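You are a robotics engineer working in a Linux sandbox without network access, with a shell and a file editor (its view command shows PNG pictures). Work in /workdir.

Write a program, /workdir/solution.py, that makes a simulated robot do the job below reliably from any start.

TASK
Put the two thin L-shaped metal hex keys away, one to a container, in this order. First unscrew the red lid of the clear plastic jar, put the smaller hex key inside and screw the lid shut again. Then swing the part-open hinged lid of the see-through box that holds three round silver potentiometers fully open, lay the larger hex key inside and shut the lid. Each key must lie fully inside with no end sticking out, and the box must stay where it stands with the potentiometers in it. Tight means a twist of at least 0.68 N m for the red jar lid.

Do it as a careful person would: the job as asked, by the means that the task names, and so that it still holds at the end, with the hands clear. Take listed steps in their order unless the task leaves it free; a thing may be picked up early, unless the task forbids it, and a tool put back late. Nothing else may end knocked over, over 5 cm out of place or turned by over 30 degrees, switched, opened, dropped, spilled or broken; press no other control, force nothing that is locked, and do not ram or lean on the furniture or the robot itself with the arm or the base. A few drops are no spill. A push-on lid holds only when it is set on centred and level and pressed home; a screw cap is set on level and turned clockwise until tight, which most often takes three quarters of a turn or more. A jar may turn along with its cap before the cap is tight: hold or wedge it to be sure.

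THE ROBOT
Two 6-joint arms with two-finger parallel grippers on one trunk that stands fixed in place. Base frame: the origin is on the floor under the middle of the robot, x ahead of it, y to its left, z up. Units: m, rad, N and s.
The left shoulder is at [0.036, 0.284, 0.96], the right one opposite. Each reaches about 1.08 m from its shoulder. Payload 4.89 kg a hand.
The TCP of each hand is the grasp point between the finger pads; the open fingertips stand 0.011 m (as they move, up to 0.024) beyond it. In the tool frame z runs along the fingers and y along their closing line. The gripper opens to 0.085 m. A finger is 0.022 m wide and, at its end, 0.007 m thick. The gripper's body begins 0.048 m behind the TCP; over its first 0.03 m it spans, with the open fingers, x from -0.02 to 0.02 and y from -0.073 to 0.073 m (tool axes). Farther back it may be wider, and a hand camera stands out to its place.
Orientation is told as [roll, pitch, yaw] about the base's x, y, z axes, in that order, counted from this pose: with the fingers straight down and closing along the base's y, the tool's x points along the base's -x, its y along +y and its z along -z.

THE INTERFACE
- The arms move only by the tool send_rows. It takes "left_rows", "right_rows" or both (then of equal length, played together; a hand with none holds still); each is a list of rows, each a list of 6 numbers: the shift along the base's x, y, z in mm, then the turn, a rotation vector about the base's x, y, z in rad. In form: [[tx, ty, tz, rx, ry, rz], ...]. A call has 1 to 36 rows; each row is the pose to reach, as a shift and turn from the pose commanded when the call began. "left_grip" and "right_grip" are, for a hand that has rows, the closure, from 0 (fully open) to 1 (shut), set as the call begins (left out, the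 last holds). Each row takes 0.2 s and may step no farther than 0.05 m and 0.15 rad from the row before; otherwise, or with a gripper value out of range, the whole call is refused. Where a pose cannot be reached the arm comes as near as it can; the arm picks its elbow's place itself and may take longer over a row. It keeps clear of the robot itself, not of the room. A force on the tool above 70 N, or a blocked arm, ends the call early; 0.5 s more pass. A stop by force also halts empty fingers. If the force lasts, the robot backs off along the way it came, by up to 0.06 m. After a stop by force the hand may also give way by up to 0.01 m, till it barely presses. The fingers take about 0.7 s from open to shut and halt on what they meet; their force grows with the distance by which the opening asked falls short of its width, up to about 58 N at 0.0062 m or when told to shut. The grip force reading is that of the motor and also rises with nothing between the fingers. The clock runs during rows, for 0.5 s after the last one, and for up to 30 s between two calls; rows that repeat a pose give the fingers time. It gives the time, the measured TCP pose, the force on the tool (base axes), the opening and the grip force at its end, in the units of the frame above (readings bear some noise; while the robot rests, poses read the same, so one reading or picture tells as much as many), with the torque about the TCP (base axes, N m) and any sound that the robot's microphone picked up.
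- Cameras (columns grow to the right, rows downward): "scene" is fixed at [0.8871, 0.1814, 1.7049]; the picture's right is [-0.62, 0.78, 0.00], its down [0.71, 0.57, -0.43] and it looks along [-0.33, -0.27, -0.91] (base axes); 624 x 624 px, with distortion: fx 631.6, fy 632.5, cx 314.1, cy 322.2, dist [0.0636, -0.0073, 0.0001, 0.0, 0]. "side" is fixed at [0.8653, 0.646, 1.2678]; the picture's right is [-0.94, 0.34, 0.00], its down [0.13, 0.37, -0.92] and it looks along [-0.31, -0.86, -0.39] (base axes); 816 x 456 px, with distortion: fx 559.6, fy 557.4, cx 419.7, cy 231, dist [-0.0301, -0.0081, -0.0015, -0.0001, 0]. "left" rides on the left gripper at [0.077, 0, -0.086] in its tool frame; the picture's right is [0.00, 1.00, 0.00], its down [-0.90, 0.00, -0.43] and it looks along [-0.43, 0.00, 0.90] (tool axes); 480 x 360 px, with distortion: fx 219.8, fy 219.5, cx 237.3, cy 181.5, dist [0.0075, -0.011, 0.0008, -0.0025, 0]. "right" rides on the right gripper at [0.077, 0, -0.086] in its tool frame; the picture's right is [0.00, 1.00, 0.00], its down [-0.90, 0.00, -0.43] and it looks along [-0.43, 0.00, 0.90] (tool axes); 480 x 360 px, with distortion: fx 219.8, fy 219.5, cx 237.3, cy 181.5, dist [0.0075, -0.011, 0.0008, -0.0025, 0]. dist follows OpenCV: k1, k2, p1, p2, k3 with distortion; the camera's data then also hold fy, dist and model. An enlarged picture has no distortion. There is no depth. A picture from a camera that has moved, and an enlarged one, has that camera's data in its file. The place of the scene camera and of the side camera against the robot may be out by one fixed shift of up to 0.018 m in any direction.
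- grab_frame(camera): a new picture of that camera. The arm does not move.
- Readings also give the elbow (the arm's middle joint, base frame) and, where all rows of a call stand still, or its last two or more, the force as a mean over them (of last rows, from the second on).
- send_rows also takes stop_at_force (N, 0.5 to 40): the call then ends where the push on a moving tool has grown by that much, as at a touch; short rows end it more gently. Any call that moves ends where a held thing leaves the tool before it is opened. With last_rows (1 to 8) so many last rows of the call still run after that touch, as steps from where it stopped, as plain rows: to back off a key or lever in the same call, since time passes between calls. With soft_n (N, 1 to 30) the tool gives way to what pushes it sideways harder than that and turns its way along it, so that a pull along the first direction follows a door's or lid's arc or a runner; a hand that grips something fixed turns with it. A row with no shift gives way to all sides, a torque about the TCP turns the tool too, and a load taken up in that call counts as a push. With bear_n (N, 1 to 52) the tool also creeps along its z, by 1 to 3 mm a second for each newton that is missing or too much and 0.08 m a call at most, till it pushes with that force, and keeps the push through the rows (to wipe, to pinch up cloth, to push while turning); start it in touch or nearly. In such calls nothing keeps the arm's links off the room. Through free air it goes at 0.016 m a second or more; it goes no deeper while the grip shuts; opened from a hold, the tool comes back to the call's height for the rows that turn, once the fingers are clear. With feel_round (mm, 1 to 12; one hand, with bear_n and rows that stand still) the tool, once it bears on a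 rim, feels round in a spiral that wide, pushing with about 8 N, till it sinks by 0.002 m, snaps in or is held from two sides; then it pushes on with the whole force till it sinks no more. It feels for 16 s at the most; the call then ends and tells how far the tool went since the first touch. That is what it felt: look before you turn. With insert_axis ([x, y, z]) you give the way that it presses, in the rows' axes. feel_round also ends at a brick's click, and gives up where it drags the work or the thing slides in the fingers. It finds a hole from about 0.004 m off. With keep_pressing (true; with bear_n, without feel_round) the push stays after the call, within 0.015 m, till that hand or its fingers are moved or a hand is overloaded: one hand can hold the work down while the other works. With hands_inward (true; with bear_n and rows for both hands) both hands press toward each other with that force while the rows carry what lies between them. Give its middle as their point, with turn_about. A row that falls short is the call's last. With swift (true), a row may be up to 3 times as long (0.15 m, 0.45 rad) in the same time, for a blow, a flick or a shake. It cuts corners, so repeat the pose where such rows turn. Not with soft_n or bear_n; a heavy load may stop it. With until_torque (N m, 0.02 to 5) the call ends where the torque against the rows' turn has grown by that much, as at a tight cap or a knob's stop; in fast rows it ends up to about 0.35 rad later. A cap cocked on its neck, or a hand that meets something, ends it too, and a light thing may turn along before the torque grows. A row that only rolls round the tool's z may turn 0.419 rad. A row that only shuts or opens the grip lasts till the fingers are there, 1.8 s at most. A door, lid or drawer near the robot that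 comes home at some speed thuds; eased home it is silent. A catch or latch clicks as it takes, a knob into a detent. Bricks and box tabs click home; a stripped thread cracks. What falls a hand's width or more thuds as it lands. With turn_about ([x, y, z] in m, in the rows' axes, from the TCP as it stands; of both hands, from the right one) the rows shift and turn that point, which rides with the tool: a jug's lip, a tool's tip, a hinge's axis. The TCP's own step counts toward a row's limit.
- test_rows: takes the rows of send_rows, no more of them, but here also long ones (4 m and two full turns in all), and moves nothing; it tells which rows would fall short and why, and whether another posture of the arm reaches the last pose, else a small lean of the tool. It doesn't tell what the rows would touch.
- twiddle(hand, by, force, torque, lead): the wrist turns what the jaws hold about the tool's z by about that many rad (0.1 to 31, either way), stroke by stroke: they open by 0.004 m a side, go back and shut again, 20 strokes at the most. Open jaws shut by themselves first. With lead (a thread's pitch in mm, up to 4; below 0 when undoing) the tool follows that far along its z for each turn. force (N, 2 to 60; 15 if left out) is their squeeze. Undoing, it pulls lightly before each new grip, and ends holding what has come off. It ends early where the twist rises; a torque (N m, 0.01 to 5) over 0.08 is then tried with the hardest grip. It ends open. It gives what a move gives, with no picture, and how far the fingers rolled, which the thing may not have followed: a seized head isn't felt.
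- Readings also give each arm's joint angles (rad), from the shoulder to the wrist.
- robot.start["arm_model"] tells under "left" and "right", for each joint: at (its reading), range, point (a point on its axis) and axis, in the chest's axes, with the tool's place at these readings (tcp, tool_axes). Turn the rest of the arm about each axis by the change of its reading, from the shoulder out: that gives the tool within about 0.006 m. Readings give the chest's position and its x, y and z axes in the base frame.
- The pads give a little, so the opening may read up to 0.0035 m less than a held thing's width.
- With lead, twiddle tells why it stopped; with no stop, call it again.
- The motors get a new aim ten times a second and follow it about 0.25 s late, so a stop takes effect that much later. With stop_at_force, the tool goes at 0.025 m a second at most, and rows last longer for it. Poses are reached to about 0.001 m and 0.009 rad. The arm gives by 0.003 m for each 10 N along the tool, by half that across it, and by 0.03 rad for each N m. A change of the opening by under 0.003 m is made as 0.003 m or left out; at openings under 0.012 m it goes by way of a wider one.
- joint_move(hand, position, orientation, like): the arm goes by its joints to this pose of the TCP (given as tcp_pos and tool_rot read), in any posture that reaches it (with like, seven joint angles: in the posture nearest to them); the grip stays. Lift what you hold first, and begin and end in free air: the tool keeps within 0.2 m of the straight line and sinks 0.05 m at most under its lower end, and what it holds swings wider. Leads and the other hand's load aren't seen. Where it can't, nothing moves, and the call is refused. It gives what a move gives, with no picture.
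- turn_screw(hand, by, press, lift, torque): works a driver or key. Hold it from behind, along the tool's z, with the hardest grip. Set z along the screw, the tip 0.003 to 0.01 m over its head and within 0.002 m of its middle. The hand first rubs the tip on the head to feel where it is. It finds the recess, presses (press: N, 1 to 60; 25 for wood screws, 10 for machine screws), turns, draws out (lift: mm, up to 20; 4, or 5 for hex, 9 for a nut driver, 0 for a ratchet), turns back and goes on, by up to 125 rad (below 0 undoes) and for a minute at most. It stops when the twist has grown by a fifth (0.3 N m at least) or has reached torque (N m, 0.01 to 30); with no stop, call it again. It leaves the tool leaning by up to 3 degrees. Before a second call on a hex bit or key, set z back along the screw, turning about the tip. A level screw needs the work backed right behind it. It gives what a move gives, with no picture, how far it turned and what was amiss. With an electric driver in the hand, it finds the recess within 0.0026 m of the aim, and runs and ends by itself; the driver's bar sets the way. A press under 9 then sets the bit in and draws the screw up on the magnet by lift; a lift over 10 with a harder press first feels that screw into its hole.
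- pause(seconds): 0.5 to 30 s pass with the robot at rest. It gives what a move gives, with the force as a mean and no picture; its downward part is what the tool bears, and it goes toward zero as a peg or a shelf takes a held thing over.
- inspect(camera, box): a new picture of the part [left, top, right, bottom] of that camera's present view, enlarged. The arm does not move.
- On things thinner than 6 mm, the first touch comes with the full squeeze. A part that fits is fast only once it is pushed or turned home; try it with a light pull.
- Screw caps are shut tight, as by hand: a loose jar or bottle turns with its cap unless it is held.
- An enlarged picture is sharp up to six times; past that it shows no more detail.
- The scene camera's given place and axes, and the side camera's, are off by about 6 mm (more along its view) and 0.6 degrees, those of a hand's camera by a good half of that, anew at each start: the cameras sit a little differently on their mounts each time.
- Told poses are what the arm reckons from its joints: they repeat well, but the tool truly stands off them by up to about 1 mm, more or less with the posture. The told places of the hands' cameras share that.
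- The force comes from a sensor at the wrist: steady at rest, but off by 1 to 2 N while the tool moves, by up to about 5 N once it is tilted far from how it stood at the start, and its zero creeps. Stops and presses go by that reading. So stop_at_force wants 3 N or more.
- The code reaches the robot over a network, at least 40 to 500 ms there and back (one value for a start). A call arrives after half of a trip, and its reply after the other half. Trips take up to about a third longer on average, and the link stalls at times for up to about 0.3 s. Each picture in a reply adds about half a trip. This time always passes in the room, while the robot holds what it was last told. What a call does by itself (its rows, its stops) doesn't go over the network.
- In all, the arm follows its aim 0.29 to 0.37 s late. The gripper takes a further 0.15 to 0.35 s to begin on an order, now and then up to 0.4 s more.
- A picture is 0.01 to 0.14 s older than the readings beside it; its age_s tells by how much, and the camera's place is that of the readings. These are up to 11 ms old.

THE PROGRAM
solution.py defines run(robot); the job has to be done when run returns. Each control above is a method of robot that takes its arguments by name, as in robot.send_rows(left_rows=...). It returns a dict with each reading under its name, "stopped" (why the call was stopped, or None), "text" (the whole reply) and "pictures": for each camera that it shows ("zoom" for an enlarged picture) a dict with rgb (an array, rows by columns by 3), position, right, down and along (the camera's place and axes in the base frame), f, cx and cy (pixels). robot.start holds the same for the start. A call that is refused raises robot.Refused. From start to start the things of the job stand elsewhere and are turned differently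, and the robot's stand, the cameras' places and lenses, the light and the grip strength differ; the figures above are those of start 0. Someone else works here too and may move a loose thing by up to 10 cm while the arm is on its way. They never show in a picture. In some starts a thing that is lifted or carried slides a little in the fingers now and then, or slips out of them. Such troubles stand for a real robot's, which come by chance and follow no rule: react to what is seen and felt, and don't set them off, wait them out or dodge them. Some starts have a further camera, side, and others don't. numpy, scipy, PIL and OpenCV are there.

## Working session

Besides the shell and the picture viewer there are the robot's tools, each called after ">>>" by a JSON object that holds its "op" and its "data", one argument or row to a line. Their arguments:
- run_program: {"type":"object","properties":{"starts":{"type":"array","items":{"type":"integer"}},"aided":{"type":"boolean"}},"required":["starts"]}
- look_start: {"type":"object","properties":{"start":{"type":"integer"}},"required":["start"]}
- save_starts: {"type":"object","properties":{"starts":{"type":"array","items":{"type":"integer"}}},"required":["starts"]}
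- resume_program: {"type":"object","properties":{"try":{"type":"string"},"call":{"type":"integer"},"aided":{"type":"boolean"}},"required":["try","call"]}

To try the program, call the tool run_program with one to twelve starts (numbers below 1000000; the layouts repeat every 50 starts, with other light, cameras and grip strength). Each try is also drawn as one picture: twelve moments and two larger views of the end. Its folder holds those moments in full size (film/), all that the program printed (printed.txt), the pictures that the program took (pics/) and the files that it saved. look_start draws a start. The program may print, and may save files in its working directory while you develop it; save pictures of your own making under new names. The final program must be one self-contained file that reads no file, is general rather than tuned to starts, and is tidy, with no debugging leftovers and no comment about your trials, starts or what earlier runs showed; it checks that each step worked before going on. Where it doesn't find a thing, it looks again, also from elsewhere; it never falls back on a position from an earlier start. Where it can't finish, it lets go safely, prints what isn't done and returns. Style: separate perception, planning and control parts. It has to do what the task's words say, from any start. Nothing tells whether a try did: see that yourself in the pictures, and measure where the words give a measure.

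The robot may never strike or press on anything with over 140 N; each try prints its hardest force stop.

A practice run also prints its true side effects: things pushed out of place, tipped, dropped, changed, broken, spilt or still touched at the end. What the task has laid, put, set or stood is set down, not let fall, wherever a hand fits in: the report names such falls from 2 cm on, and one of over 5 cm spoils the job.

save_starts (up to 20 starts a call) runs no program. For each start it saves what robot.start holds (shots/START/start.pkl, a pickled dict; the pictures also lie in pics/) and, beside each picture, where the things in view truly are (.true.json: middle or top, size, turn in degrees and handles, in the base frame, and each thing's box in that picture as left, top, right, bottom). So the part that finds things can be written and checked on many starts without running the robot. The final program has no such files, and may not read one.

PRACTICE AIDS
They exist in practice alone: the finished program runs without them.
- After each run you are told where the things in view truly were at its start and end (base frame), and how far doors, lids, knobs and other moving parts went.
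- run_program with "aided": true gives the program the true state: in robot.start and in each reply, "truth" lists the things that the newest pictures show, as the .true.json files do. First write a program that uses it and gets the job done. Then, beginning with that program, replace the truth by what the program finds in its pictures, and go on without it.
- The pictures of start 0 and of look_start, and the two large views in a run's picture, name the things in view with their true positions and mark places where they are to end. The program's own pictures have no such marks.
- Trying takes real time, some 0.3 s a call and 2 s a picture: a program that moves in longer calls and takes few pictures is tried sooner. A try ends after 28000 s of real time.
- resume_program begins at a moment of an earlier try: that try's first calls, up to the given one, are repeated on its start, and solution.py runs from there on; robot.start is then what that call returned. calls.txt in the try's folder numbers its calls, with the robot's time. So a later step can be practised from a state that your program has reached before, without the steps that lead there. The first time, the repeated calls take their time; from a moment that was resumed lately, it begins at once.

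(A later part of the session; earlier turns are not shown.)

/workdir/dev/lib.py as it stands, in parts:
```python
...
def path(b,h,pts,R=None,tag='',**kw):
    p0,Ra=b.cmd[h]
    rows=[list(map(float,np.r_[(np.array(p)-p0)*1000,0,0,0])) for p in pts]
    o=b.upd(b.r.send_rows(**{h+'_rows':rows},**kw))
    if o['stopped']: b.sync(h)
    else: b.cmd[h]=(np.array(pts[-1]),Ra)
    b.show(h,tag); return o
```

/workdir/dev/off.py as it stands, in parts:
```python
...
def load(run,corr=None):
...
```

```bash
cd /workdir; sed -n '120,260p' runs/033_start244/calls.txt | tr '\n' ';'; echo; ls runs/033_start244/pics | grep png | tr '\n' ' '; ls runs/033_start244/film; cat dev/rec.py | head -80; cat /tmp/b17.py
```

```text
120 280.2 s send_rows;121 280.3 s inspect;122 280.5 s inspect;123 283.8 s send_rows;124 286.1 s send_rows;125 287.7 s send_rows;126 289.7 s send_rows;127 291.1 s send_rows;128 293.0 s send_rows;129 296.5 s send_rows;130 296.7 s inspect;131 301.9 s send_rows;132 302.0 s inspect;133 302.2 s inspect;134 302.5 s inspect;135 302.7 s inspect;136 302.9 s inspect;137 308.2 s send_rows;138 308.3 s inspect;139 311.4 s send_rows;140 311.5 s inspect;141 314.1 s send_rows;142 314.3 s inspect;143 316.8 s send_rows;144 316.9 s inspect;145 324.8 s send_rows;146 326.8 s send_rows;147 326.9 s inspect;148 329.7 s send_rows;149 329.8 s inspect;150 332.6 s send_rows;151 332.7 s inspect;152 335.7 s send_rows;153 335.8 s inspect;154 340.8 s send_rows;155 340.9 s inspect;156 341.1 s inspect;157 341.3 s inspect;158 341.6 s inspect;159 341.8 s inspect;160 347.0 s send_rows;161 347.1 s inspect;162 350.1 s send_rows;163 350.2 s inspect;164 352.8 s send_rows;165 352.9 s inspect;166 355.4 s send_rows;167 355.7 s inspect;168 363.3 s send_rows;169 363.4 s inspect;170 366.0 s send_rows;171 366.1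 s inspect;172 368.7 s send_rows;173 368.8 s inspect;174 377.5 s send_rows;175 377.6 s inspect;176 377.9 s inspect;177 378.1 s inspect;178 378.3 s inspect;179 378.5 s inspect;180 388.0 s send_rows;181 388.1 s inspect;182 390.4 s send_rows;183 390.5 s inspect;184 394.3 s send_rows;185 394.5 s inspect;186 399.8 s send_rows;187 403.9 s send_rows;188 404.1 s inspect;189 407.0 s send_rows;190 407.2 s inspect;191 410.2 s send_rows;192 410.3 s inspect;193 415.9 s send_rows;194 421.1 s send_rows;195 421.2 s inspect;196 424.2 s send_rows;197 424.3 s inspect;198 433.5 s send_rows;199 438.1 s send_rows;200 438.2 s inspect;201 443.7 s send_rows;202 448.5 s send_rows;203 448.6 s inspect;204 452.7 s send_rows;205 452.9 s inspect;206 458.9 s send_rows;207 463.2 s send_rows;208 463.4 s inspect;209 468.4 s send_rows;210 468.5 s inspect;211 468.7 s inspect;212 468.9 s inspect;213 469.2 s inspect;214 469.4 s inspect;215 474.6 s send_rows;216 474.8 s inspect;217 477.6 s send_rows;218 477.8 s inspect;219 480.3 s send_rows;220 480.4 s inspect;221 483.0 s send_rows;222 483.1 s inspect;223 490.6 s send_rows;224 491.5 s send_rows;225 491.7 s inspect;226 494.5 s send_rows;227 494.6 s inspect;228 497.6 s send_rows;229 497.7 s inspect;230 500.7 s send_rows;231 500.8 s inspect;232 506.0 s send_rows;233 506.1 s inspect;234 506.3 s inspect;235 506.6 s inspect;236 506.8 s inspect;237 507.0 s inspect;238 512.2 s send_rows;239 512.4 s inspect;240 515.4 s send_rows;241 515.6 s inspect;242 518.1 s send_rows;243 518.2 s inspect;244 520.8 s send_rows;245 520.9 s inspect;246 528.0 s send_rows;247 528.2 s inspect;248 530.7 s send_rows;249 530.9 s inspect;250 533.4 s send_rows;251 533.5 s inspect;252 541.8 s send_rows;253 541.9 s inspect;254 542.1 s inspect;255 542.4 s inspect;256 542.6 s inspect;257 542.8 s inspect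;258 552.3 s send_rows;259 552.5 s inspect;260 554.7 s send_rows;
000_left.png 000_right.png 000_scene.png 000_side.png 006_scene.png 008_left.png 011_left.png 013_left.png 016_left.png 019_left.png 025_right.png 027_right.png 030_right.png 032_right.png 035_right.png 039_zoom.png 041_zoom.png 042_zoom.png 043_zoom.png 044_zoom.png 047_zoom.png 049_zoom.png 054_zoom.png 057_zoom.png 061_zoom.png 066_zoom.png 069_zoom.png 075_zoom.png 079_zoom.png 116_zoom.png 118_zoom.png 120_zoom.png 122_zoom.png 125_zoom.png 126_zoom.png 127_zoom.png 128_zoom.png 129_zoom.png 130_zoom.png 131_zoom.png 134_zoom.png 150_zoom.png 151_zoom.png 160_zoom.png 162_zoom.png 163_zoom.png 164_zoom.png 165_zoom.png 166_zoom.png 169_zoom.png 171_zoom.png 173_zoom.png 175_zoom.png 179_zoom.png 181_zoom.png 183_zoom.png 185_zoom.png 187_zoom.png 188_zoom.png 189_zoom.png 190_zoom.png 191_zoom.png 194_zoom.png 196_zoom.png 198_zoom.png 200_zoom.png 202_zoom.png 205_zoom.png 207_zoom.png 209_zoom.png 210_zoom.png 211_zoom.png 212_zoom.png 213_zoom.png 216_zoom.png 218_zoom.png 220_zoom.png 223_zoom.png 225_zoom.png 228_zoom.png 231_zoom.png 233_zoom.png 237_zoom.png 240_zoom.png 242_zoom.png 246_zoom.png 248_zoom.png 249_zoom.png 250_zoom.png 251_zoom.png 252_zoom.png 254_zoom.png 256_zoom.png 258_zoom.png 260_zoom.png 264_zoom.png 266_zoom.png 268_zoom.png 270_zoom.png 272_zoom.png 273_zoom.png 274_zoom.png 275_zoom.png 276_zoom.png 279_zoom.png 281_zoom.png 283_zoom.png 285_zoom.png 287_zoom.png 289_zoom.png 291_zoom.png 294_zoom.png 295_zoom.png 296_zoom.png 297_zoom.png 298_zoom.png 300_zoom.png 302_zoom.png 304_zoom.png 307_zoom.png 310_zoom.png 312_zoom.png 315_zoom.png 317_zoom.png 321_zoom.png 324_zoom.png 326_zoom.png 329_zoom.png 331_zoom.png 332_zoom.png 333_zoom.png 334_zoom.png 335_zoom.png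 338_zoom.png 340_zoom.png 342_zoom.png 344_zoom.png 347_zoom.png 349_zoom.png 351_zoom.png 353_zoom.png 355_zoom.png 356_zoom.png 357_zoom.png 358_zoom.png 359_zoom.png 362_zoom.png 364_zoom.png 366_zoom.png 368_zoom.png 370_zoom.png 372_zoom.png 374_zoom.png 376_zoom.png 377_zoom.png 378_zoom.png 379_zoom.png 380_zoom.png 383_zoom.png 385_zoom.png 387_zoom.png 390_zoom.png 392_zoom.png 394_zoom.png 397_zoom.png 399_zoom.png 403_zoom.png 406_zoom.png 408_zoom.png 00_0s.png
01_21s.png
02_59s.png
03_100s.png
04_130s.png
05_167s.png
06_243s.png
07_303s.png
08_388s.png
09_483s.png
10_675s.png
11_786s.png

# ---- development wrapper (never part of the final file) ----
import pickle as _pk, traceback as _tb, builtins as _bi
_out=[]
def print(*a):
    _out.append('#%d '%_R[0].n+' '.join(str(x) for x in a))
_R=[None]
class _Rec:
    def __init__(s, robot):
        s._r=robot; s.Refused=robot.Refused; s.start={k:v for k,v in robot.start.items() if k!='truth'}; s.truth={}; s.log=[]; s.state={}; s.n=0; s.tag=None; _R[0]=s
        s._see('start',{},robot.start)
    def _see(s,name,kw,o):
        for x in o.get('truth') or []:
            n=x['name']
            if n in ('volume potentiometer','potentiometer shaft'): continue
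            s.truth[n]=x
        s.state.update({k:v for k,v in o.items() if k not in('pictures','truth','text')})
        import sys
        f=sys._getframe(); st=[]
        while f:
            if f.f_code.co_name not in('call','_see','_send','<listcomp>','<genexpr>','<module>','run','__init__','_run') and f.f_globals is globals(): st.append(f.f_code.co_name)
            f=f.f_back
        keep=name in('inspect','grab_frame','start')
        s.log.append(dict(call=s.n,name=name,kw={k:(v if 'rows' not in k else (len(v),v[-1])) for k,v in kw.items()},state={k:v for k,v in s.state.items() if k!='arm_model'},truth=dict(s.truth),tag='/'.join(st[::-1]),text=o.get('text','')[:1500],
             pictures={c:{k:(v if k!='rgb' else cv2.imencode('.jpg',v,[1,97,cv2.IMWRITE_JPEG_SAMPLING_FACTOR,cv2.IMWRITE_JPEG_SAMPLING_FACTOR_444])[1]) for k,v in p.items()} for c,p in (o.get('pictures') or {}).items() if keep}))
    def __getattr__(s,name):
        f=getattr(s._r,name)
        def call(**kw):
            s.n+=1
            o=f(**kw); s._see(name,kw,o); return {k:v for k,v in o.items() if k!='truth'}
        return call
_run=run; _cal=calibrate; _extra={}
def calibrate(*a):
    r=_cal(*a); _extra['corr']={k:tuple(v) for k,v in r[0].items()}; _extra['height']=r[1]; return r
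_Ground=Ground.__init__
def _gi(s,*a):
    _Ground(s,*a); _extra['ground']={k:(tuple(v) if k=='_front_edge' else np.copy(v)) for k,v in s.__dict__.items() if k!='sheet'}
Ground.__init__=_gi
def run(robot):
    r=_Rec(robot)
    try: _run(r)
    except Exception:
        _out.append(_tb.format_exc()); _bi.print('CRASH',_out[-1][-400:])
    finally:
        _pk.dump((r.log,_extra),open('log.pkl','wb')); open('out.txt','w').write('\n'.join(_out)+'\n')
exec(open('/workdir/dev/off.py').read())
V,L=load2(sys.argv[1]); a,b=map(int,sys.argv[2:4])
ks=[k for k in V if isinstance(k,int) and a<=k<=b and (len(sys.argv)>4 or 'scene_views' not in V[k].tag)]
show([V[k] for k in ks][:15],size=330,cols=5)
```

View /workdir/runs/033_start244/film.png

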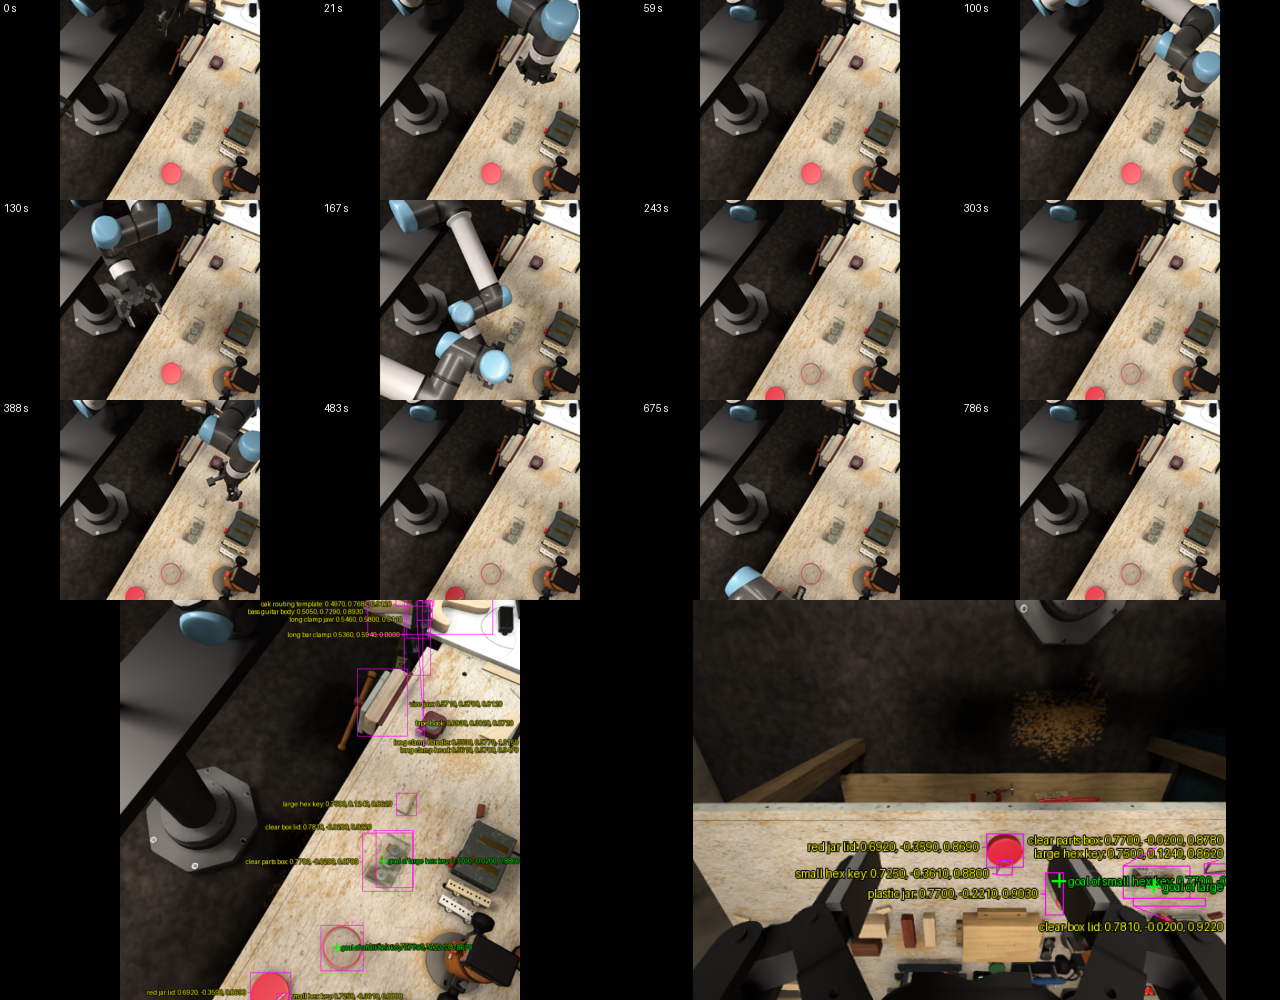

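View /workdir/runs/033_start202/film.png

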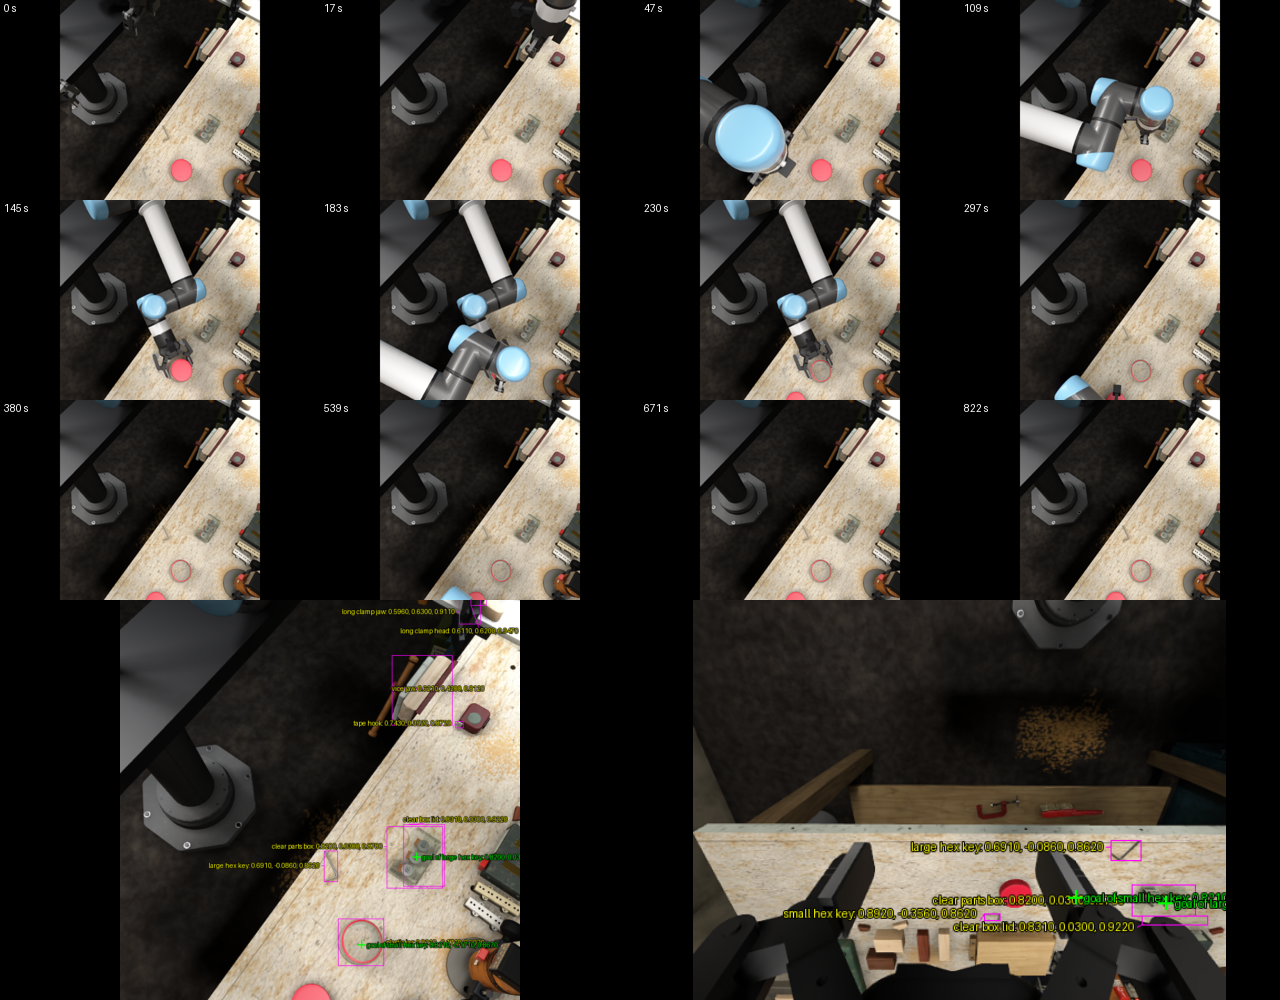

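```bash
cd /workdir; cat > /tmp/mont.py <<'E'
import sys,cv2,numpy as np,glob,os
run=sys.argv[1]; a,b=int(sys.argv[2]),int(sys.argv[3])
fs=[f for f in sorted(glob.glob(f'/workdir/runs/{run}/pics/*.png')) if a<=int(os.path.basename(f)[:3])<=b]
import json
out=[]
for f in fs:
    j=json.load(open(f[:-3]+'json'))
    if len(sys.argv)<5 and j.get('position',[0,0,0])[2]>1.5: continue
    im=cv2.resize(cv2.imread(f),(320,320)); cv2.putText(im,os.path.basename(f)[:3],(5,20),0,0.7,(0,255,0),2); out.append(im)
out=out[:15]
while len(out)%5: out.append(np.zeros((320,320,3),np.uint8))
cv2.imwrite('/tmp/m.png',np.vstack([np.hstack(out[i:i+5]) for i in range(0,len(out),5)]))
E
cat runs/033_start244/pics/160_zoom.json; python /tmp/mont.py 033_start244 134 200; cat src/20_view.py src/32_layout.py
```

```text
{"position": [0.7016, -0.3649, 1.072], "right": [-0.0863, 0.9963, -0.0006], "down": [0.8983, 0.078, 0.4325], "along": [0.4309, 0.0368, -0.9016], "f": 594.3, "cx": 228.9, "cy": 408.5, "age_s": 0.042}# ======================================================================================
# Perception: cameras
# ======================================================================================

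class View:
    """A picture and its camera. The correction is the camera's true pose in its told frame."""

    def __init__(self, camera, picture, correction, hidden_by):
        self.camera, self.rgb = camera, picture['rgb']
        self.told = Pose(np.array(picture['position'], float),
                         np.column_stack([picture['right'], picture['down'], picture['along']]))
        self.correction = correction
        self.focal = np.array([picture['f'], picture.get('fy') or picture['f']])
        self.centre = np.array([picture['cx'], picture['cy']])
        self.distortion = picture.get('dist')
        self.size = np.array(self.rgb.shape[1::-1])
        self.open = np.ones(self.rgb.shape[:2], np.uint8)
        for part in hidden_by:
            outline = cv2.convexHull(self.pixels(self.pose.local(part)).astype(np.int32))
            cv2.fillConvexPoly(self.open, outline, 0)

    @property
    def pose(self):
        return self.told.times(self.correction)

    def pixels(self, local):
        """Where points of the camera's own frame show in the picture."""
        flat = np.clip(local[..., :2] / np.maximum(local[..., 2:], 1e-3), -1.6, 1.6)
        if self.distortion is not None:
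            k1, k2, p1, p2, k3 = self.distortion
            x, y, rr = flat[..., :1], flat[..., 1:], dot(flat, flat)[..., None]
            flat = flat * (1 + rr * (k1 + rr * (k2 + rr * k3)) + 2 * (p1 * y + p2 * x)) + rr * np.array([p2, p1])
        return flat * self.focal + self.centre

    def project(self, points):
        return self.pixels(self.pose.local(points))

    def rays(self, pixels):
        """Directions through pixels, in the base frame."""
        flat = (np.asarray(pixels, float) - self.centre) / self.focal
        for _ in range(4):
            flat = flat + (pixels - self.pixels(lift(flat, 1.0))) / self.focal
        return lift(flat, 1.0) @ self.pose.R.T

    def locate(self, pixels, height):
        """Where the rays through pixels meet a level plane."""
        rays, origin = self.rays(pixels), self.pose.p
        return origin + rays * ((height - origin[2]) / rays[..., 2:])

    def sample(self, points, image=None):
        """The picture's colours at a table of points, and which of these points it shows."""
        where = self.project(points).astype(np.float32)
        values = cv2.remap(np.float32(self.rgb if image is None else image), where, None, cv2.INTER_LINEAR,
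                           borderMode=cv2.BORDER_REPLICATE)
        return values, cv2.remap(self.open, where, None, cv2.INTER_NEAREST) > 0


class Sheet:
    """A level grid of square cells: rows run along x, columns along y."""

    def __init__(self, low, high, cell):
        self.low, self.cell = np.asarray(low, float)[:2], cell
        self.shape = tuple(np.round((np.asarray(high)[:2] - self.low) / cell).astype(int) + 1)

    @classmethod
    def around(cls, centre, reach, cell):
        return cls(centre[:2] - reach, centre[:2] + reach, cell)

    def points(self, height):
        return lift(self.place(np.stack(np.indices(self.shape), -1)), height)

    def place(self, index):
        return self.low + np.asarray(index) * self.cell

    def index(self, points):
        index = np.rint((np.asarray(points)[..., :2] - self.low) / self.cell).astype(int)
        return tuple(np.clip(index[..., axis], 0, self.shape[axis] - 1) for axis in (0, 1))

class Layout:
    """Where the things of the job stand, as last seen: the jar's foot, the top of its lid, the box and the keys."""

    def __init__(self, ground):
        self.ground = ground
        self.jar, self.lid, self.box, self.keys = None, None, None, {}
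        self.jar_home, self.doubted = None, []

    @property
    def jar_covered(self):
        return self.lid is not None and self.lid[2] > self.ground.height + JAR_HEIGHT

    @property
    def lid_is_loose(self):
        return self.lid is not None and not self.jar_covered

    @property
    def jar_top(self):
        """The middle of the red edge that shows: the lid's, or else the ring's."""
        return self.lid if self.jar_covered else self.jar + RING_HEIGHT * UP

    @property
    def jar_is_away(self):
        return self.jar_home is not None and self.jar is not None and apart(self.jar, self.jar_home) > 0.02

    def doubts(self, key):
        """How often a key that was seen just so has failed to be there."""
        return sum(key.is_like(other, 0.012) for other in self.doubted)

    def in_jar(self, points):
        under_rim = points[..., 2] < self.ground.height + JAR_HEIGHT
        return self.jar is not None and (apart(points, self.jar) < JAR_RADIUS) & under_rim

    def in_box(self, points):
        return self.box is not None and (abs(self.box.pose.local(points)) < (*BOX_HALF, BOX_HEIGHT)).all(-1)

    def encloses(self, points):
        return np.all(self.in_jar(points) | self.in_box(points))

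    def open_bench(self, points):
        """Which points lie on the bench, outside the containers and the clutter."""
        free = (self.ground.inset(points) > -0.005) & (self.ground.tops[self.ground.sheet.index(points)] == 0)
        return free & np.logical_not(self.in_jar(points) | self.in_box(points))

    def _jar_posts(self):
        wall = (JAR_RADIUS - NECK_RADIUS) / 2
        return post_rows(circle(self.jar + JAR_HEIGHT * UP, NECK_RADIUS + wall, 90), wall)

    def _box_posts(self, flap):
        pose, angle, pots = self.box
        corners = (BOX_HALF - BOX_WALL / 2) * np.array([(-1, -1), (1, -1), (1, 1), (-1, 1), (-1, -1)])
        posts = [post_rows(pose.apply(along_line(lift(corners, BOX_HEIGHT), 0.002)), BOX_WALL / 2),
                 post_rows(pose.apply(np.vstack([pots, pots + TERMINALS]) + POT_HEIGHT * UP), POT_RADIUS),
                 post_rows(pose.apply(pots + SHAFT_HEIGHT * UP), SHAFT_RADIUS)]
        for radius in np.arange(0, FLAP_LENGTH + FLAP_TAB, 0.003) if flap else ():
            half = np.array([0, BOX_HALF[1] if radius < FLAP_LENGTH + 0.002 else TAB_HALF, 0])
            middle = flap_point(angle, radius) + 0.002 * UP
            posts.append(post_rows(pose.apply(along_line([middle - half, middle + half], 0.003)), 0.002))
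        return np.vstack(posts)

    def posts(self, without=()):
        """Posts for all known things but those named: 'jar', 'lid', 'flap' or a key's size."""
        posts = [np.zeros((0, 4))]
        if self.jar is not None and 'jar' not in without:
            posts.append(self._jar_posts())
        if self.lid is not None and ('jar' if self.jar_covered else 'lid') not in without:
            posts.append(post_rows(self.lid, LID_RADIUS))
        if self.box is not None:
            posts.append(self._box_posts('flap' not in without))
        return np.vstack(posts + [key_posts(key) for size, key in self.keys.items() if size not in without])

    def relief(self, without=(), arms=()):
        return Relief(self.ground, np.vstack([self.posts(without)] + [arm_posts(arm) for arm in arms]))


def free_spots(relief, near, clearance):
    """Places on the bare bench with that much room about them: those with more room and near by come first."""
    ground = relief.ground
    spots = ground.sheet.points(ground.height)
    free = ground.bare & (ground.inset(spots) > 0) & (relief.room(spots[..., None, :], MARGINS[0]) > 0)
    room = ndimage.distance_transform_edt(free)[::3, ::3] * ground.sheet.cell
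    spots, room = spots[::3, ::3][room > clearance], room[room > clearance]
    return spots[np.argsort(apart(spots, near) - 3 * np.minimum(room, clearance + 0.035))]
```

View /tmp/m.png

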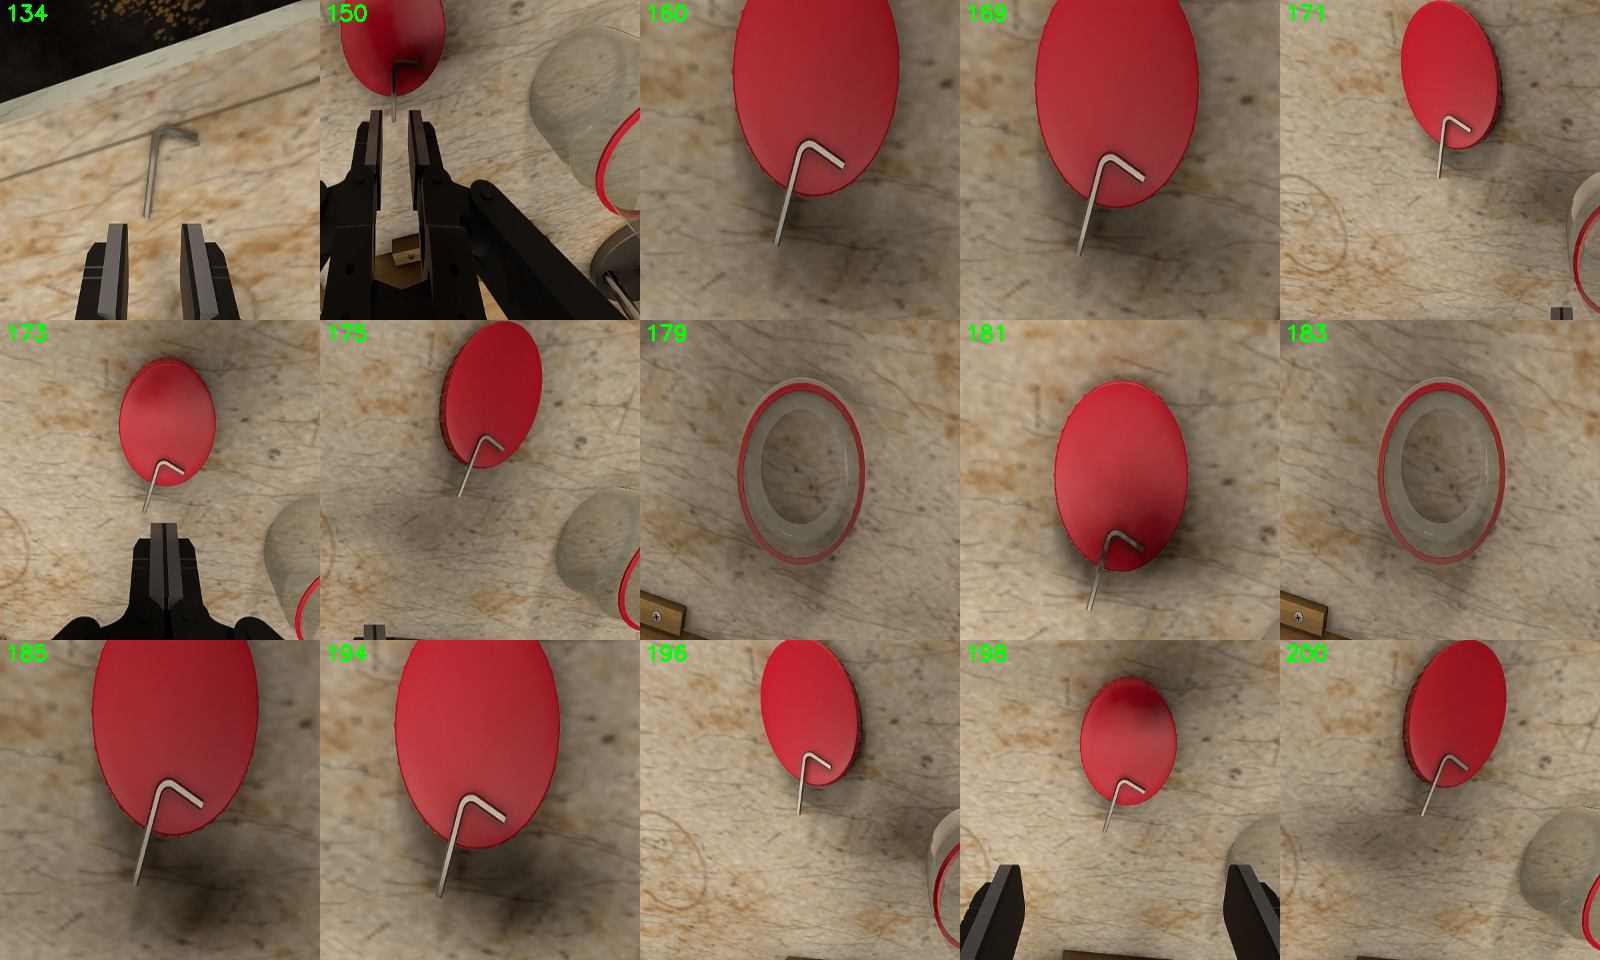

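```bash
cd /workdir; grep -H Trouble runs/033_*/printed.txt runs/031_*/printed.txt | grep -v "to be seen"; grep -h "is not in the\|slipped\|left the" runs/02[5-9]_*/out.txt runs/03[0-2]_*/out.txt | wc -l; python /tmp/mont.py 033_start202 134 215; cat src/34_lidplans.py src/40_control.py
```

```text
runs/033_start202/printed.txt:Trouble with "put the small key into the jar": the small hex key is not in the right hand.
runs/033_start213/printed.txt:Trouble with "put the small key into the jar": the right hand did not get to [ 0.831 -0.355  0.918]: stopped in row 24 (right hand): the held thing left the tool; the commanded pose is now the measured one.
runs/033_start213/printed.txt:Trouble with "put the small key into the jar": the right hand did not get to [ 0.831 -0.355  0.918]: stopped in row 15 (right hand): the held thing left the tool; the commanded pose is now the measured one.
runs/033_start244/printed.txt:Trouble with "put the small key into the jar": the small hex key is not in the right hand.
runs/033_start328/printed.txt:Trouble with "open the jar": the right hand did not get to [ 0.786 -0.312  0.893]: stopped in row 24 (right hand): the held thing left the tool; the commanded pose is now the measured one.
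runs/033_start328/printed.txt:Trouble with "put the small key into the jar": the jar has been moved.
runs/033_start328/printed.txt:Trouble with "put the small key into the jar": the right hand did not get to [ 0.826 -0.342  0.917]: stopped in row 4 (right hand): the held thing left the tool; the commanded pose is now the measured one.
runs/033_start328/printed.txt:Trouble with "lay the large key into the box": the large hex key is not in the left hand.
runs/033_start328/printed.txt:Trouble with "lay the large key into the box": the left hand did not get to [0.855 0.029 0.929]: stopped in row 4 (left hand): the held thing left the tool; the commanded pose is now the measured one.
runs/033_start335/printed.txt:Trouble with "lay the large key into the box": the left hand did not get to [0.811 0.024 0.928]: stopped in row 16 (left hand): the held thing left the tool; the commanded pose is now the measured one.
runs/033_start335/printed.txt:Trouble with "lay the large key into the box": the left hand did not get to [0.811 0.033 0.929]: stopped in row 14 (left hand): the held thing left the tool; the commanded pose is now the measured one.
runs/031_start101/printed.txt:Trouble with "lay the large key into the box": the right hand did not get to [ 0.852 -0.02   0.93 ]: stopped in row 12 (right hand): the held thing left the tool; the commanded pose is now the measured one.
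runs/031_start101/printed.txt:Trouble with "lay the large key into the box": the right hand did not get to [ 0.85  -0.024  0.93 ]: stopped in row 6 (right hand): the held thing left the tool; the commanded pose is now the measured one.
25
# ======================================================================================
# Planning: the jar's lid and the box's flap
# ======================================================================================

RUN_UP, STROKE, THREAD_PITCH = 0.07, radians(96), 0.003


class Stance(NamedTuple):
    """How an arm is going to stand."""
    chain: Chain
    pose: Pose
    flipped: bool
    opening: float


class Hold(NamedTuple):
    """One hand holds the jar from the side, pointing along a way, while the other turns the lid from above."""
    holder: object
    turner: object
    way: float
    lean: float

    def holding(self, foot):
        """The holder's pose, as low on the jar as its wrist allows."""
        axes = hand_axes(self.way + math.pi, self.lean, self.way)
        return Pose(foot + (0.008 - (hand_points(FULL_OPENING) @ axes[2]).min()) * UP, axes).backed(0.004)

    def stance(self, foot):
        return Stance(self.holder.chain, self.holding(foot), True, FULL_OPENING)

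    def ready(self, foot):
        """Where the holder changes its posture, in free air."""
        return self.holding(foot).backed(0.18).shifted(0.17 * UP)

    def turning(self, top, share):
        """The turner's pose at the lid's top, at a share from 0 to 1 of a stroke that undoes it."""
        return Pose(top, hand_axes(self.way + (share - 0.5) * STROKE))


def plan_hold(arms, relief, foot):
    skin, options = hand_points(FULL_OPENING), []
    for (holder, turner), swing, lean in itertools.product(itertools.permutations(arms),
                                                           np.radians(np.arange(-40, 61, 10)), np.radians([75, 80])):
        hold = Hold(holder, turner, bearing(foot - holder.chain.base) + swing, lean)
        run_up = stack([hold.holding(foot).backed(way) for way in np.linspace(0, RUN_UP, 6)] + [hold.ready(foot)])
        strokes = stack([hold.turning(foot + (SHUT_JAR_HEIGHT + rise) * UP, share)
                         for rise in (0.0, 0.04) for share in np.linspace(0, 1, 9)])
        margins = margin_of(holder, relief, run_up, skin, flipped=True), margin_of(turner, relief, strokes, skin)
        options.append((sum(margin_cost(margin.min()) for margin in margins) + abs(swing - 0.15) + 4 * lean, hold))
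    cost, hold = min(options, key=lambda option: option[0])
    if np.isinf(cost):
        raise Trouble('the hands find no room at the jar')
    return hold


def plan_lid_grip(arm, relief, top, yaw):
    """(cost, pose) of the open hand about a lid with that top, turned as near to a yaw as may be."""
    swings, skin = np.radians(np.arange(-180, 180, 15)), hand_points(FULL_OPENING)
    poses = stack([Pose(top, hand_axes(yaw + swing)) for swing in swings])
    margin = np.minimum(*(margin_of(arm, relief, poses.shifted(rise * UP), skin) for rise in (0.0, 0.05)))
    cost = margin_cost(margin) + 0.4 * abs(swings)
    return cost.min(), poses.pick(cost.argmin())


def plan_lid_rest(arm, relief, foot):
    """The pose in which the hand lays the lid on a free spot near the jar."""
    for spot in free_spots(relief, foot - 0.05 * heading(0.0), 0.055)[:400]:
        if arm.chain.solve(Pose(spot + 0.16 * UP, hand_axes(0.0)))[0][2] > 0.6:
            cost, pose = plan_lid_grip(arm, relief, spot + LID_HEIGHT * UP, bearing(-arm.pose.R[:, 0]))
            if cost < 1.0:
                return pose
    raise Trouble('no free place for the jar lid')


def plan_jar_grip(arms, relief, foot, other_foot):
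    """(arm, pose) of a grip from above on the jar's top, which the hand can keep as far as the other place."""
    skin, options = hand_points(FULL_OPENING), []
    for arm, yaw, lean in itertools.product(arms, np.radians(np.arange(-180, 180, 15)), np.radians(range(-36, 37, 12))):
        poses = stack([Pose(place + (JAR_HEIGHT + rise) * UP, hand_axes(yaw, lean))
                       for place in (foot, other_foot) for rise in (0.0, 0.04)])
        options.append((margin_cost(margin_of(arm, relief, poses, skin).min()) + abs(lean), arm, poses.pick(0)))
    cost, arm, pose = min(options, key=lambda option: option[0])
    footprint = np.vstack([circle(other_foot, share * JAR_RADIUS) for share in (0.3, 0.65, 1)])
    if np.isinf(cost) or relief.room(footprint, MARGINS[1]) < 0:
        raise Trouble('the jar cannot be put back')
    return arm, pose


def flap_push(arms, relief, box, leans, corner_side, corner_path):
    """(arm, poses) that lead a corner of the shut fingertips along the path, in the box's frame, for their lean."""
    corner, skin = np.array([corner_side * PAD_HALF_WIDTH, 0, fingertip(0)]), hand_points(0.0)
    nearest_first = sorted(arms, key=lambda arm: apart(arm.chain.base, box.pose.p))
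    for lean, arm in itertools.product(np.radians(leans), nearest_first):
        axes = box.pose.R @ hand_axes(0.0, lean)
        poses = [Pose(place - axes @ corner, axes) for place in box.pose.apply(corner_path(lean))]
        if margin_of(arm, relief, stack(poses), skin).all():
            return arm, poses
    raise Trouble('no hand reaches the lid of the box')


def plan_flap_opening(arms, relief, box, beyond):
    """The fingertips come in under the flap, push it back to its stop (or that far beyond) and draw away."""
    first, last = max(box.angle - radians(15), radians(25)), FLAP_OPEN - radians(1.5) + beyond
    arc = [flap_point(angle, 0.052) for angle in np.linspace(first, last, 2 + math.ceil((last - first) / 0.1))]
    entry = np.linspace(arc[0] + (-0.04, 0, 0.013), arc[0], 5)
    exit_ = np.linspace(arc[-1], arc[-1] + (-0.035, 0, 0.03), 5)
    return flap_push(arms, relief, box, (50, 42, 34, 58), -1, lambda lean: np.vstack([entry, arc, exit_]))


def plan_flap_closing(arms, relief, box):
    """The fingertips come down behind the flap and draw it forward, without sliding on it, until it is nearly shut."""
    def corner_path(lean):
        reach, overlap, fingers = FLAP_LENGTH + FLAP_TAB, 0.012, hand_axes(0.0, lean)[:, 2]
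        arc = [flap_point(angle, reach) + overlap * fingers if angle > math.pi / 2 - lean else
               flap_point(angle, reach - overlap) for angle in np.arange(FLAP_OPEN + radians(10), radians(8), -0.09)]
        return np.vstack([np.linspace(arc[0] + 0.035 * UP, arc[0], 5), arc])

    return flap_push(arms, relief, box, (12, 18, 24, 30, 36, 42), 1, corner_path)
# ======================================================================================
# Control
# ======================================================================================

class Arm:
    """One arm with its gripper."""
    ROWS_A_CALL = 24

    def __init__(self, rig, side):
        self.rig, self.side = rig, side
        self.chain = Chain(rig.readings['arm_model'][side], np.array(rig.readings['chest position']))
        self.flipped = False
        self.load = None

    def _reading(self, name):
        return np.array(self.rig.readings[f'{self.side}_{name}'], float)

    @property
    def pose(self):
        return Pose(self._reading('tcp_pos'),
                    Rotation.from_euler('xyz', self._reading('tool_rot')).as_matrix() @ TOOL_DOWN)

    @property
    def opening(self):
        return float(np.clip(self._reading('width'), 0, FULL_OPENING))

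    @property
    def torque(self):
        return self._reading('ft_torque')

    @property
    def holds_load(self):
        return abs(self.opening - self.load.width) < min(0.005, 0.6 * self.load.width)

    def _send(self, rows, **options):
        return self.rig.call('send_rows', **{f'{self.side}_rows': np.array(rows, float).tolist()}, **options)['stopped']

    def follow(self, poses, **options):
        """Runs through the poses and comes to rest; tells why it was stopped, or None."""
        origin, poses = self.pose, list(poses) + [poses[-1]]
        for first in range(0, len(poses), self.ROWS_A_CALL):
            batch = poses[first:first + self.ROWS_A_CALL]
            stopped = self._send([[*1000 * (pose.p - origin.p), *turn_vector(pose.R @ origin.R.T)] for pose in batch],
                                 **options)
            if stopped:
                return stopped
            origin = batch[-1]
        return None

    def move(self, goal, step=0.02, **options):
        return self.follow(between(self.pose, goal, step), **options)

    def nudge(self, shift=(0, 0, 0), spin=0.0, step=0.002, spin_step=0.12, **options):
        """Shifts, and turns about the vertical, from the pose last commanded; for moves in contact."""
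        count = max(1, math.ceil(max(length(shift) / step, abs(spin) / spin_step)))
        shares = np.minimum(np.arange(1, count + 2) / count, 1)
        return self._send(np.outer(shares, [*1000 * np.array(shift), 0, 0, spin]), **options)

    def touch_down(self, depth, force=4.0):
        """Sinks slowly, by that depth at the most; tells whether it met something."""
        return self.nudge(-depth * UP, stop_at_force=force) is not None

    def feel_round(self, width):
        """Bears down lightly and circles, up to that far, until what the hand holds sinks in."""
        self._send(np.zeros((3, 6)), bear_n=8.0, feel_round=1000 * width)

    def rest(self):
        """Stands still for a moment, which gives the force as a mean."""
        self._send(np.zeros((3, 6)))

    def set_opening(self, opening):
        self._send(np.zeros((1, 6)), **{f'{self.side}_grip': 1 - opening / FULL_OPENING})
        return self.opening

    def change_posture(self, pose, flipped):
        """Goes by the joints to a pose in free air, with the wrist flipped or not."""
        like = self.chain.readings(self.chain.solve(pose, flipped)[0])
        self.rig.call('joint_move', hand=self.side, position=pose.p.tolist(), like=like.tolist(),
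                      orientation=Rotation.from_matrix(pose.R @ TOOL_DOWN).as_euler('xyz').tolist())
        self.flipped = flipped


class Rig:
    """The robot: its two arms, its cameras and its latest readings."""

    def __init__(self, robot):
        self.robot, self.readings = robot, dict(robot.start)
        self.arms = {side: Arm(self, side) for side in ('left', 'right')}
        self.corrections = {camera: Pose(np.zeros(3), np.eye(3)) for camera in robot.start['pictures']}
        self.first_views = {camera: self._view(camera, picture) for camera, picture in robot.start['pictures'].items()}
        self._mounts = {side: arm.pose.inverse().times(self.first_views[side].told) for side, arm in self.arms.items()}

    def call(self, name, **arguments):
        try:
            reply = getattr(self.robot, name)(**arguments)
        except self.robot.Refused as refusal:
            raise Trouble(f'{name} was refused: {refusal}') from refusal
        self.readings.update(reply)
        return reply

    def _view(self, camera, picture):
        if camera not in self.arms:
            return View(camera, picture, self.corrections[camera],
                        [part for arm in self.arms.values() for part in arm_silhouette(arm)])
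        arm = self.arms[camera]
        return View(camera, {**picture, 'position': arm.pose.apply(CAMERA_IN_TOOL)}, self.corrections[camera],
                    [arm.pose.apply(part) for part in hand_silhouette(arm.opening)])

    def picture(self, camera):
        return self._view(camera, self.call('grab_frame', camera=camera)['pictures'][camera])

    def close_up(self, camera, target, reach):
        """An enlarged picture of what lies within reach of the target."""
        lens = self.first_views[camera]
        told = self.arms[camera].pose.times(self._mounts[camera]) if camera in self.arms else lens.told
        local = told.times(self.corrections[camera]).local(target)
        half = np.clip(reach * lens.focal[0] / local[2], lens.size.min() / 12, lens.size.min() / 2 - 1)
        middle = np.clip(lens.pixels(local), half, lens.size - half)
        box = [int(edge) for edge in (*middle - half, *middle + half)]
        return self._view(camera, self.call('inspect', camera=camera, box=box)['pictures']['zoom'])
```

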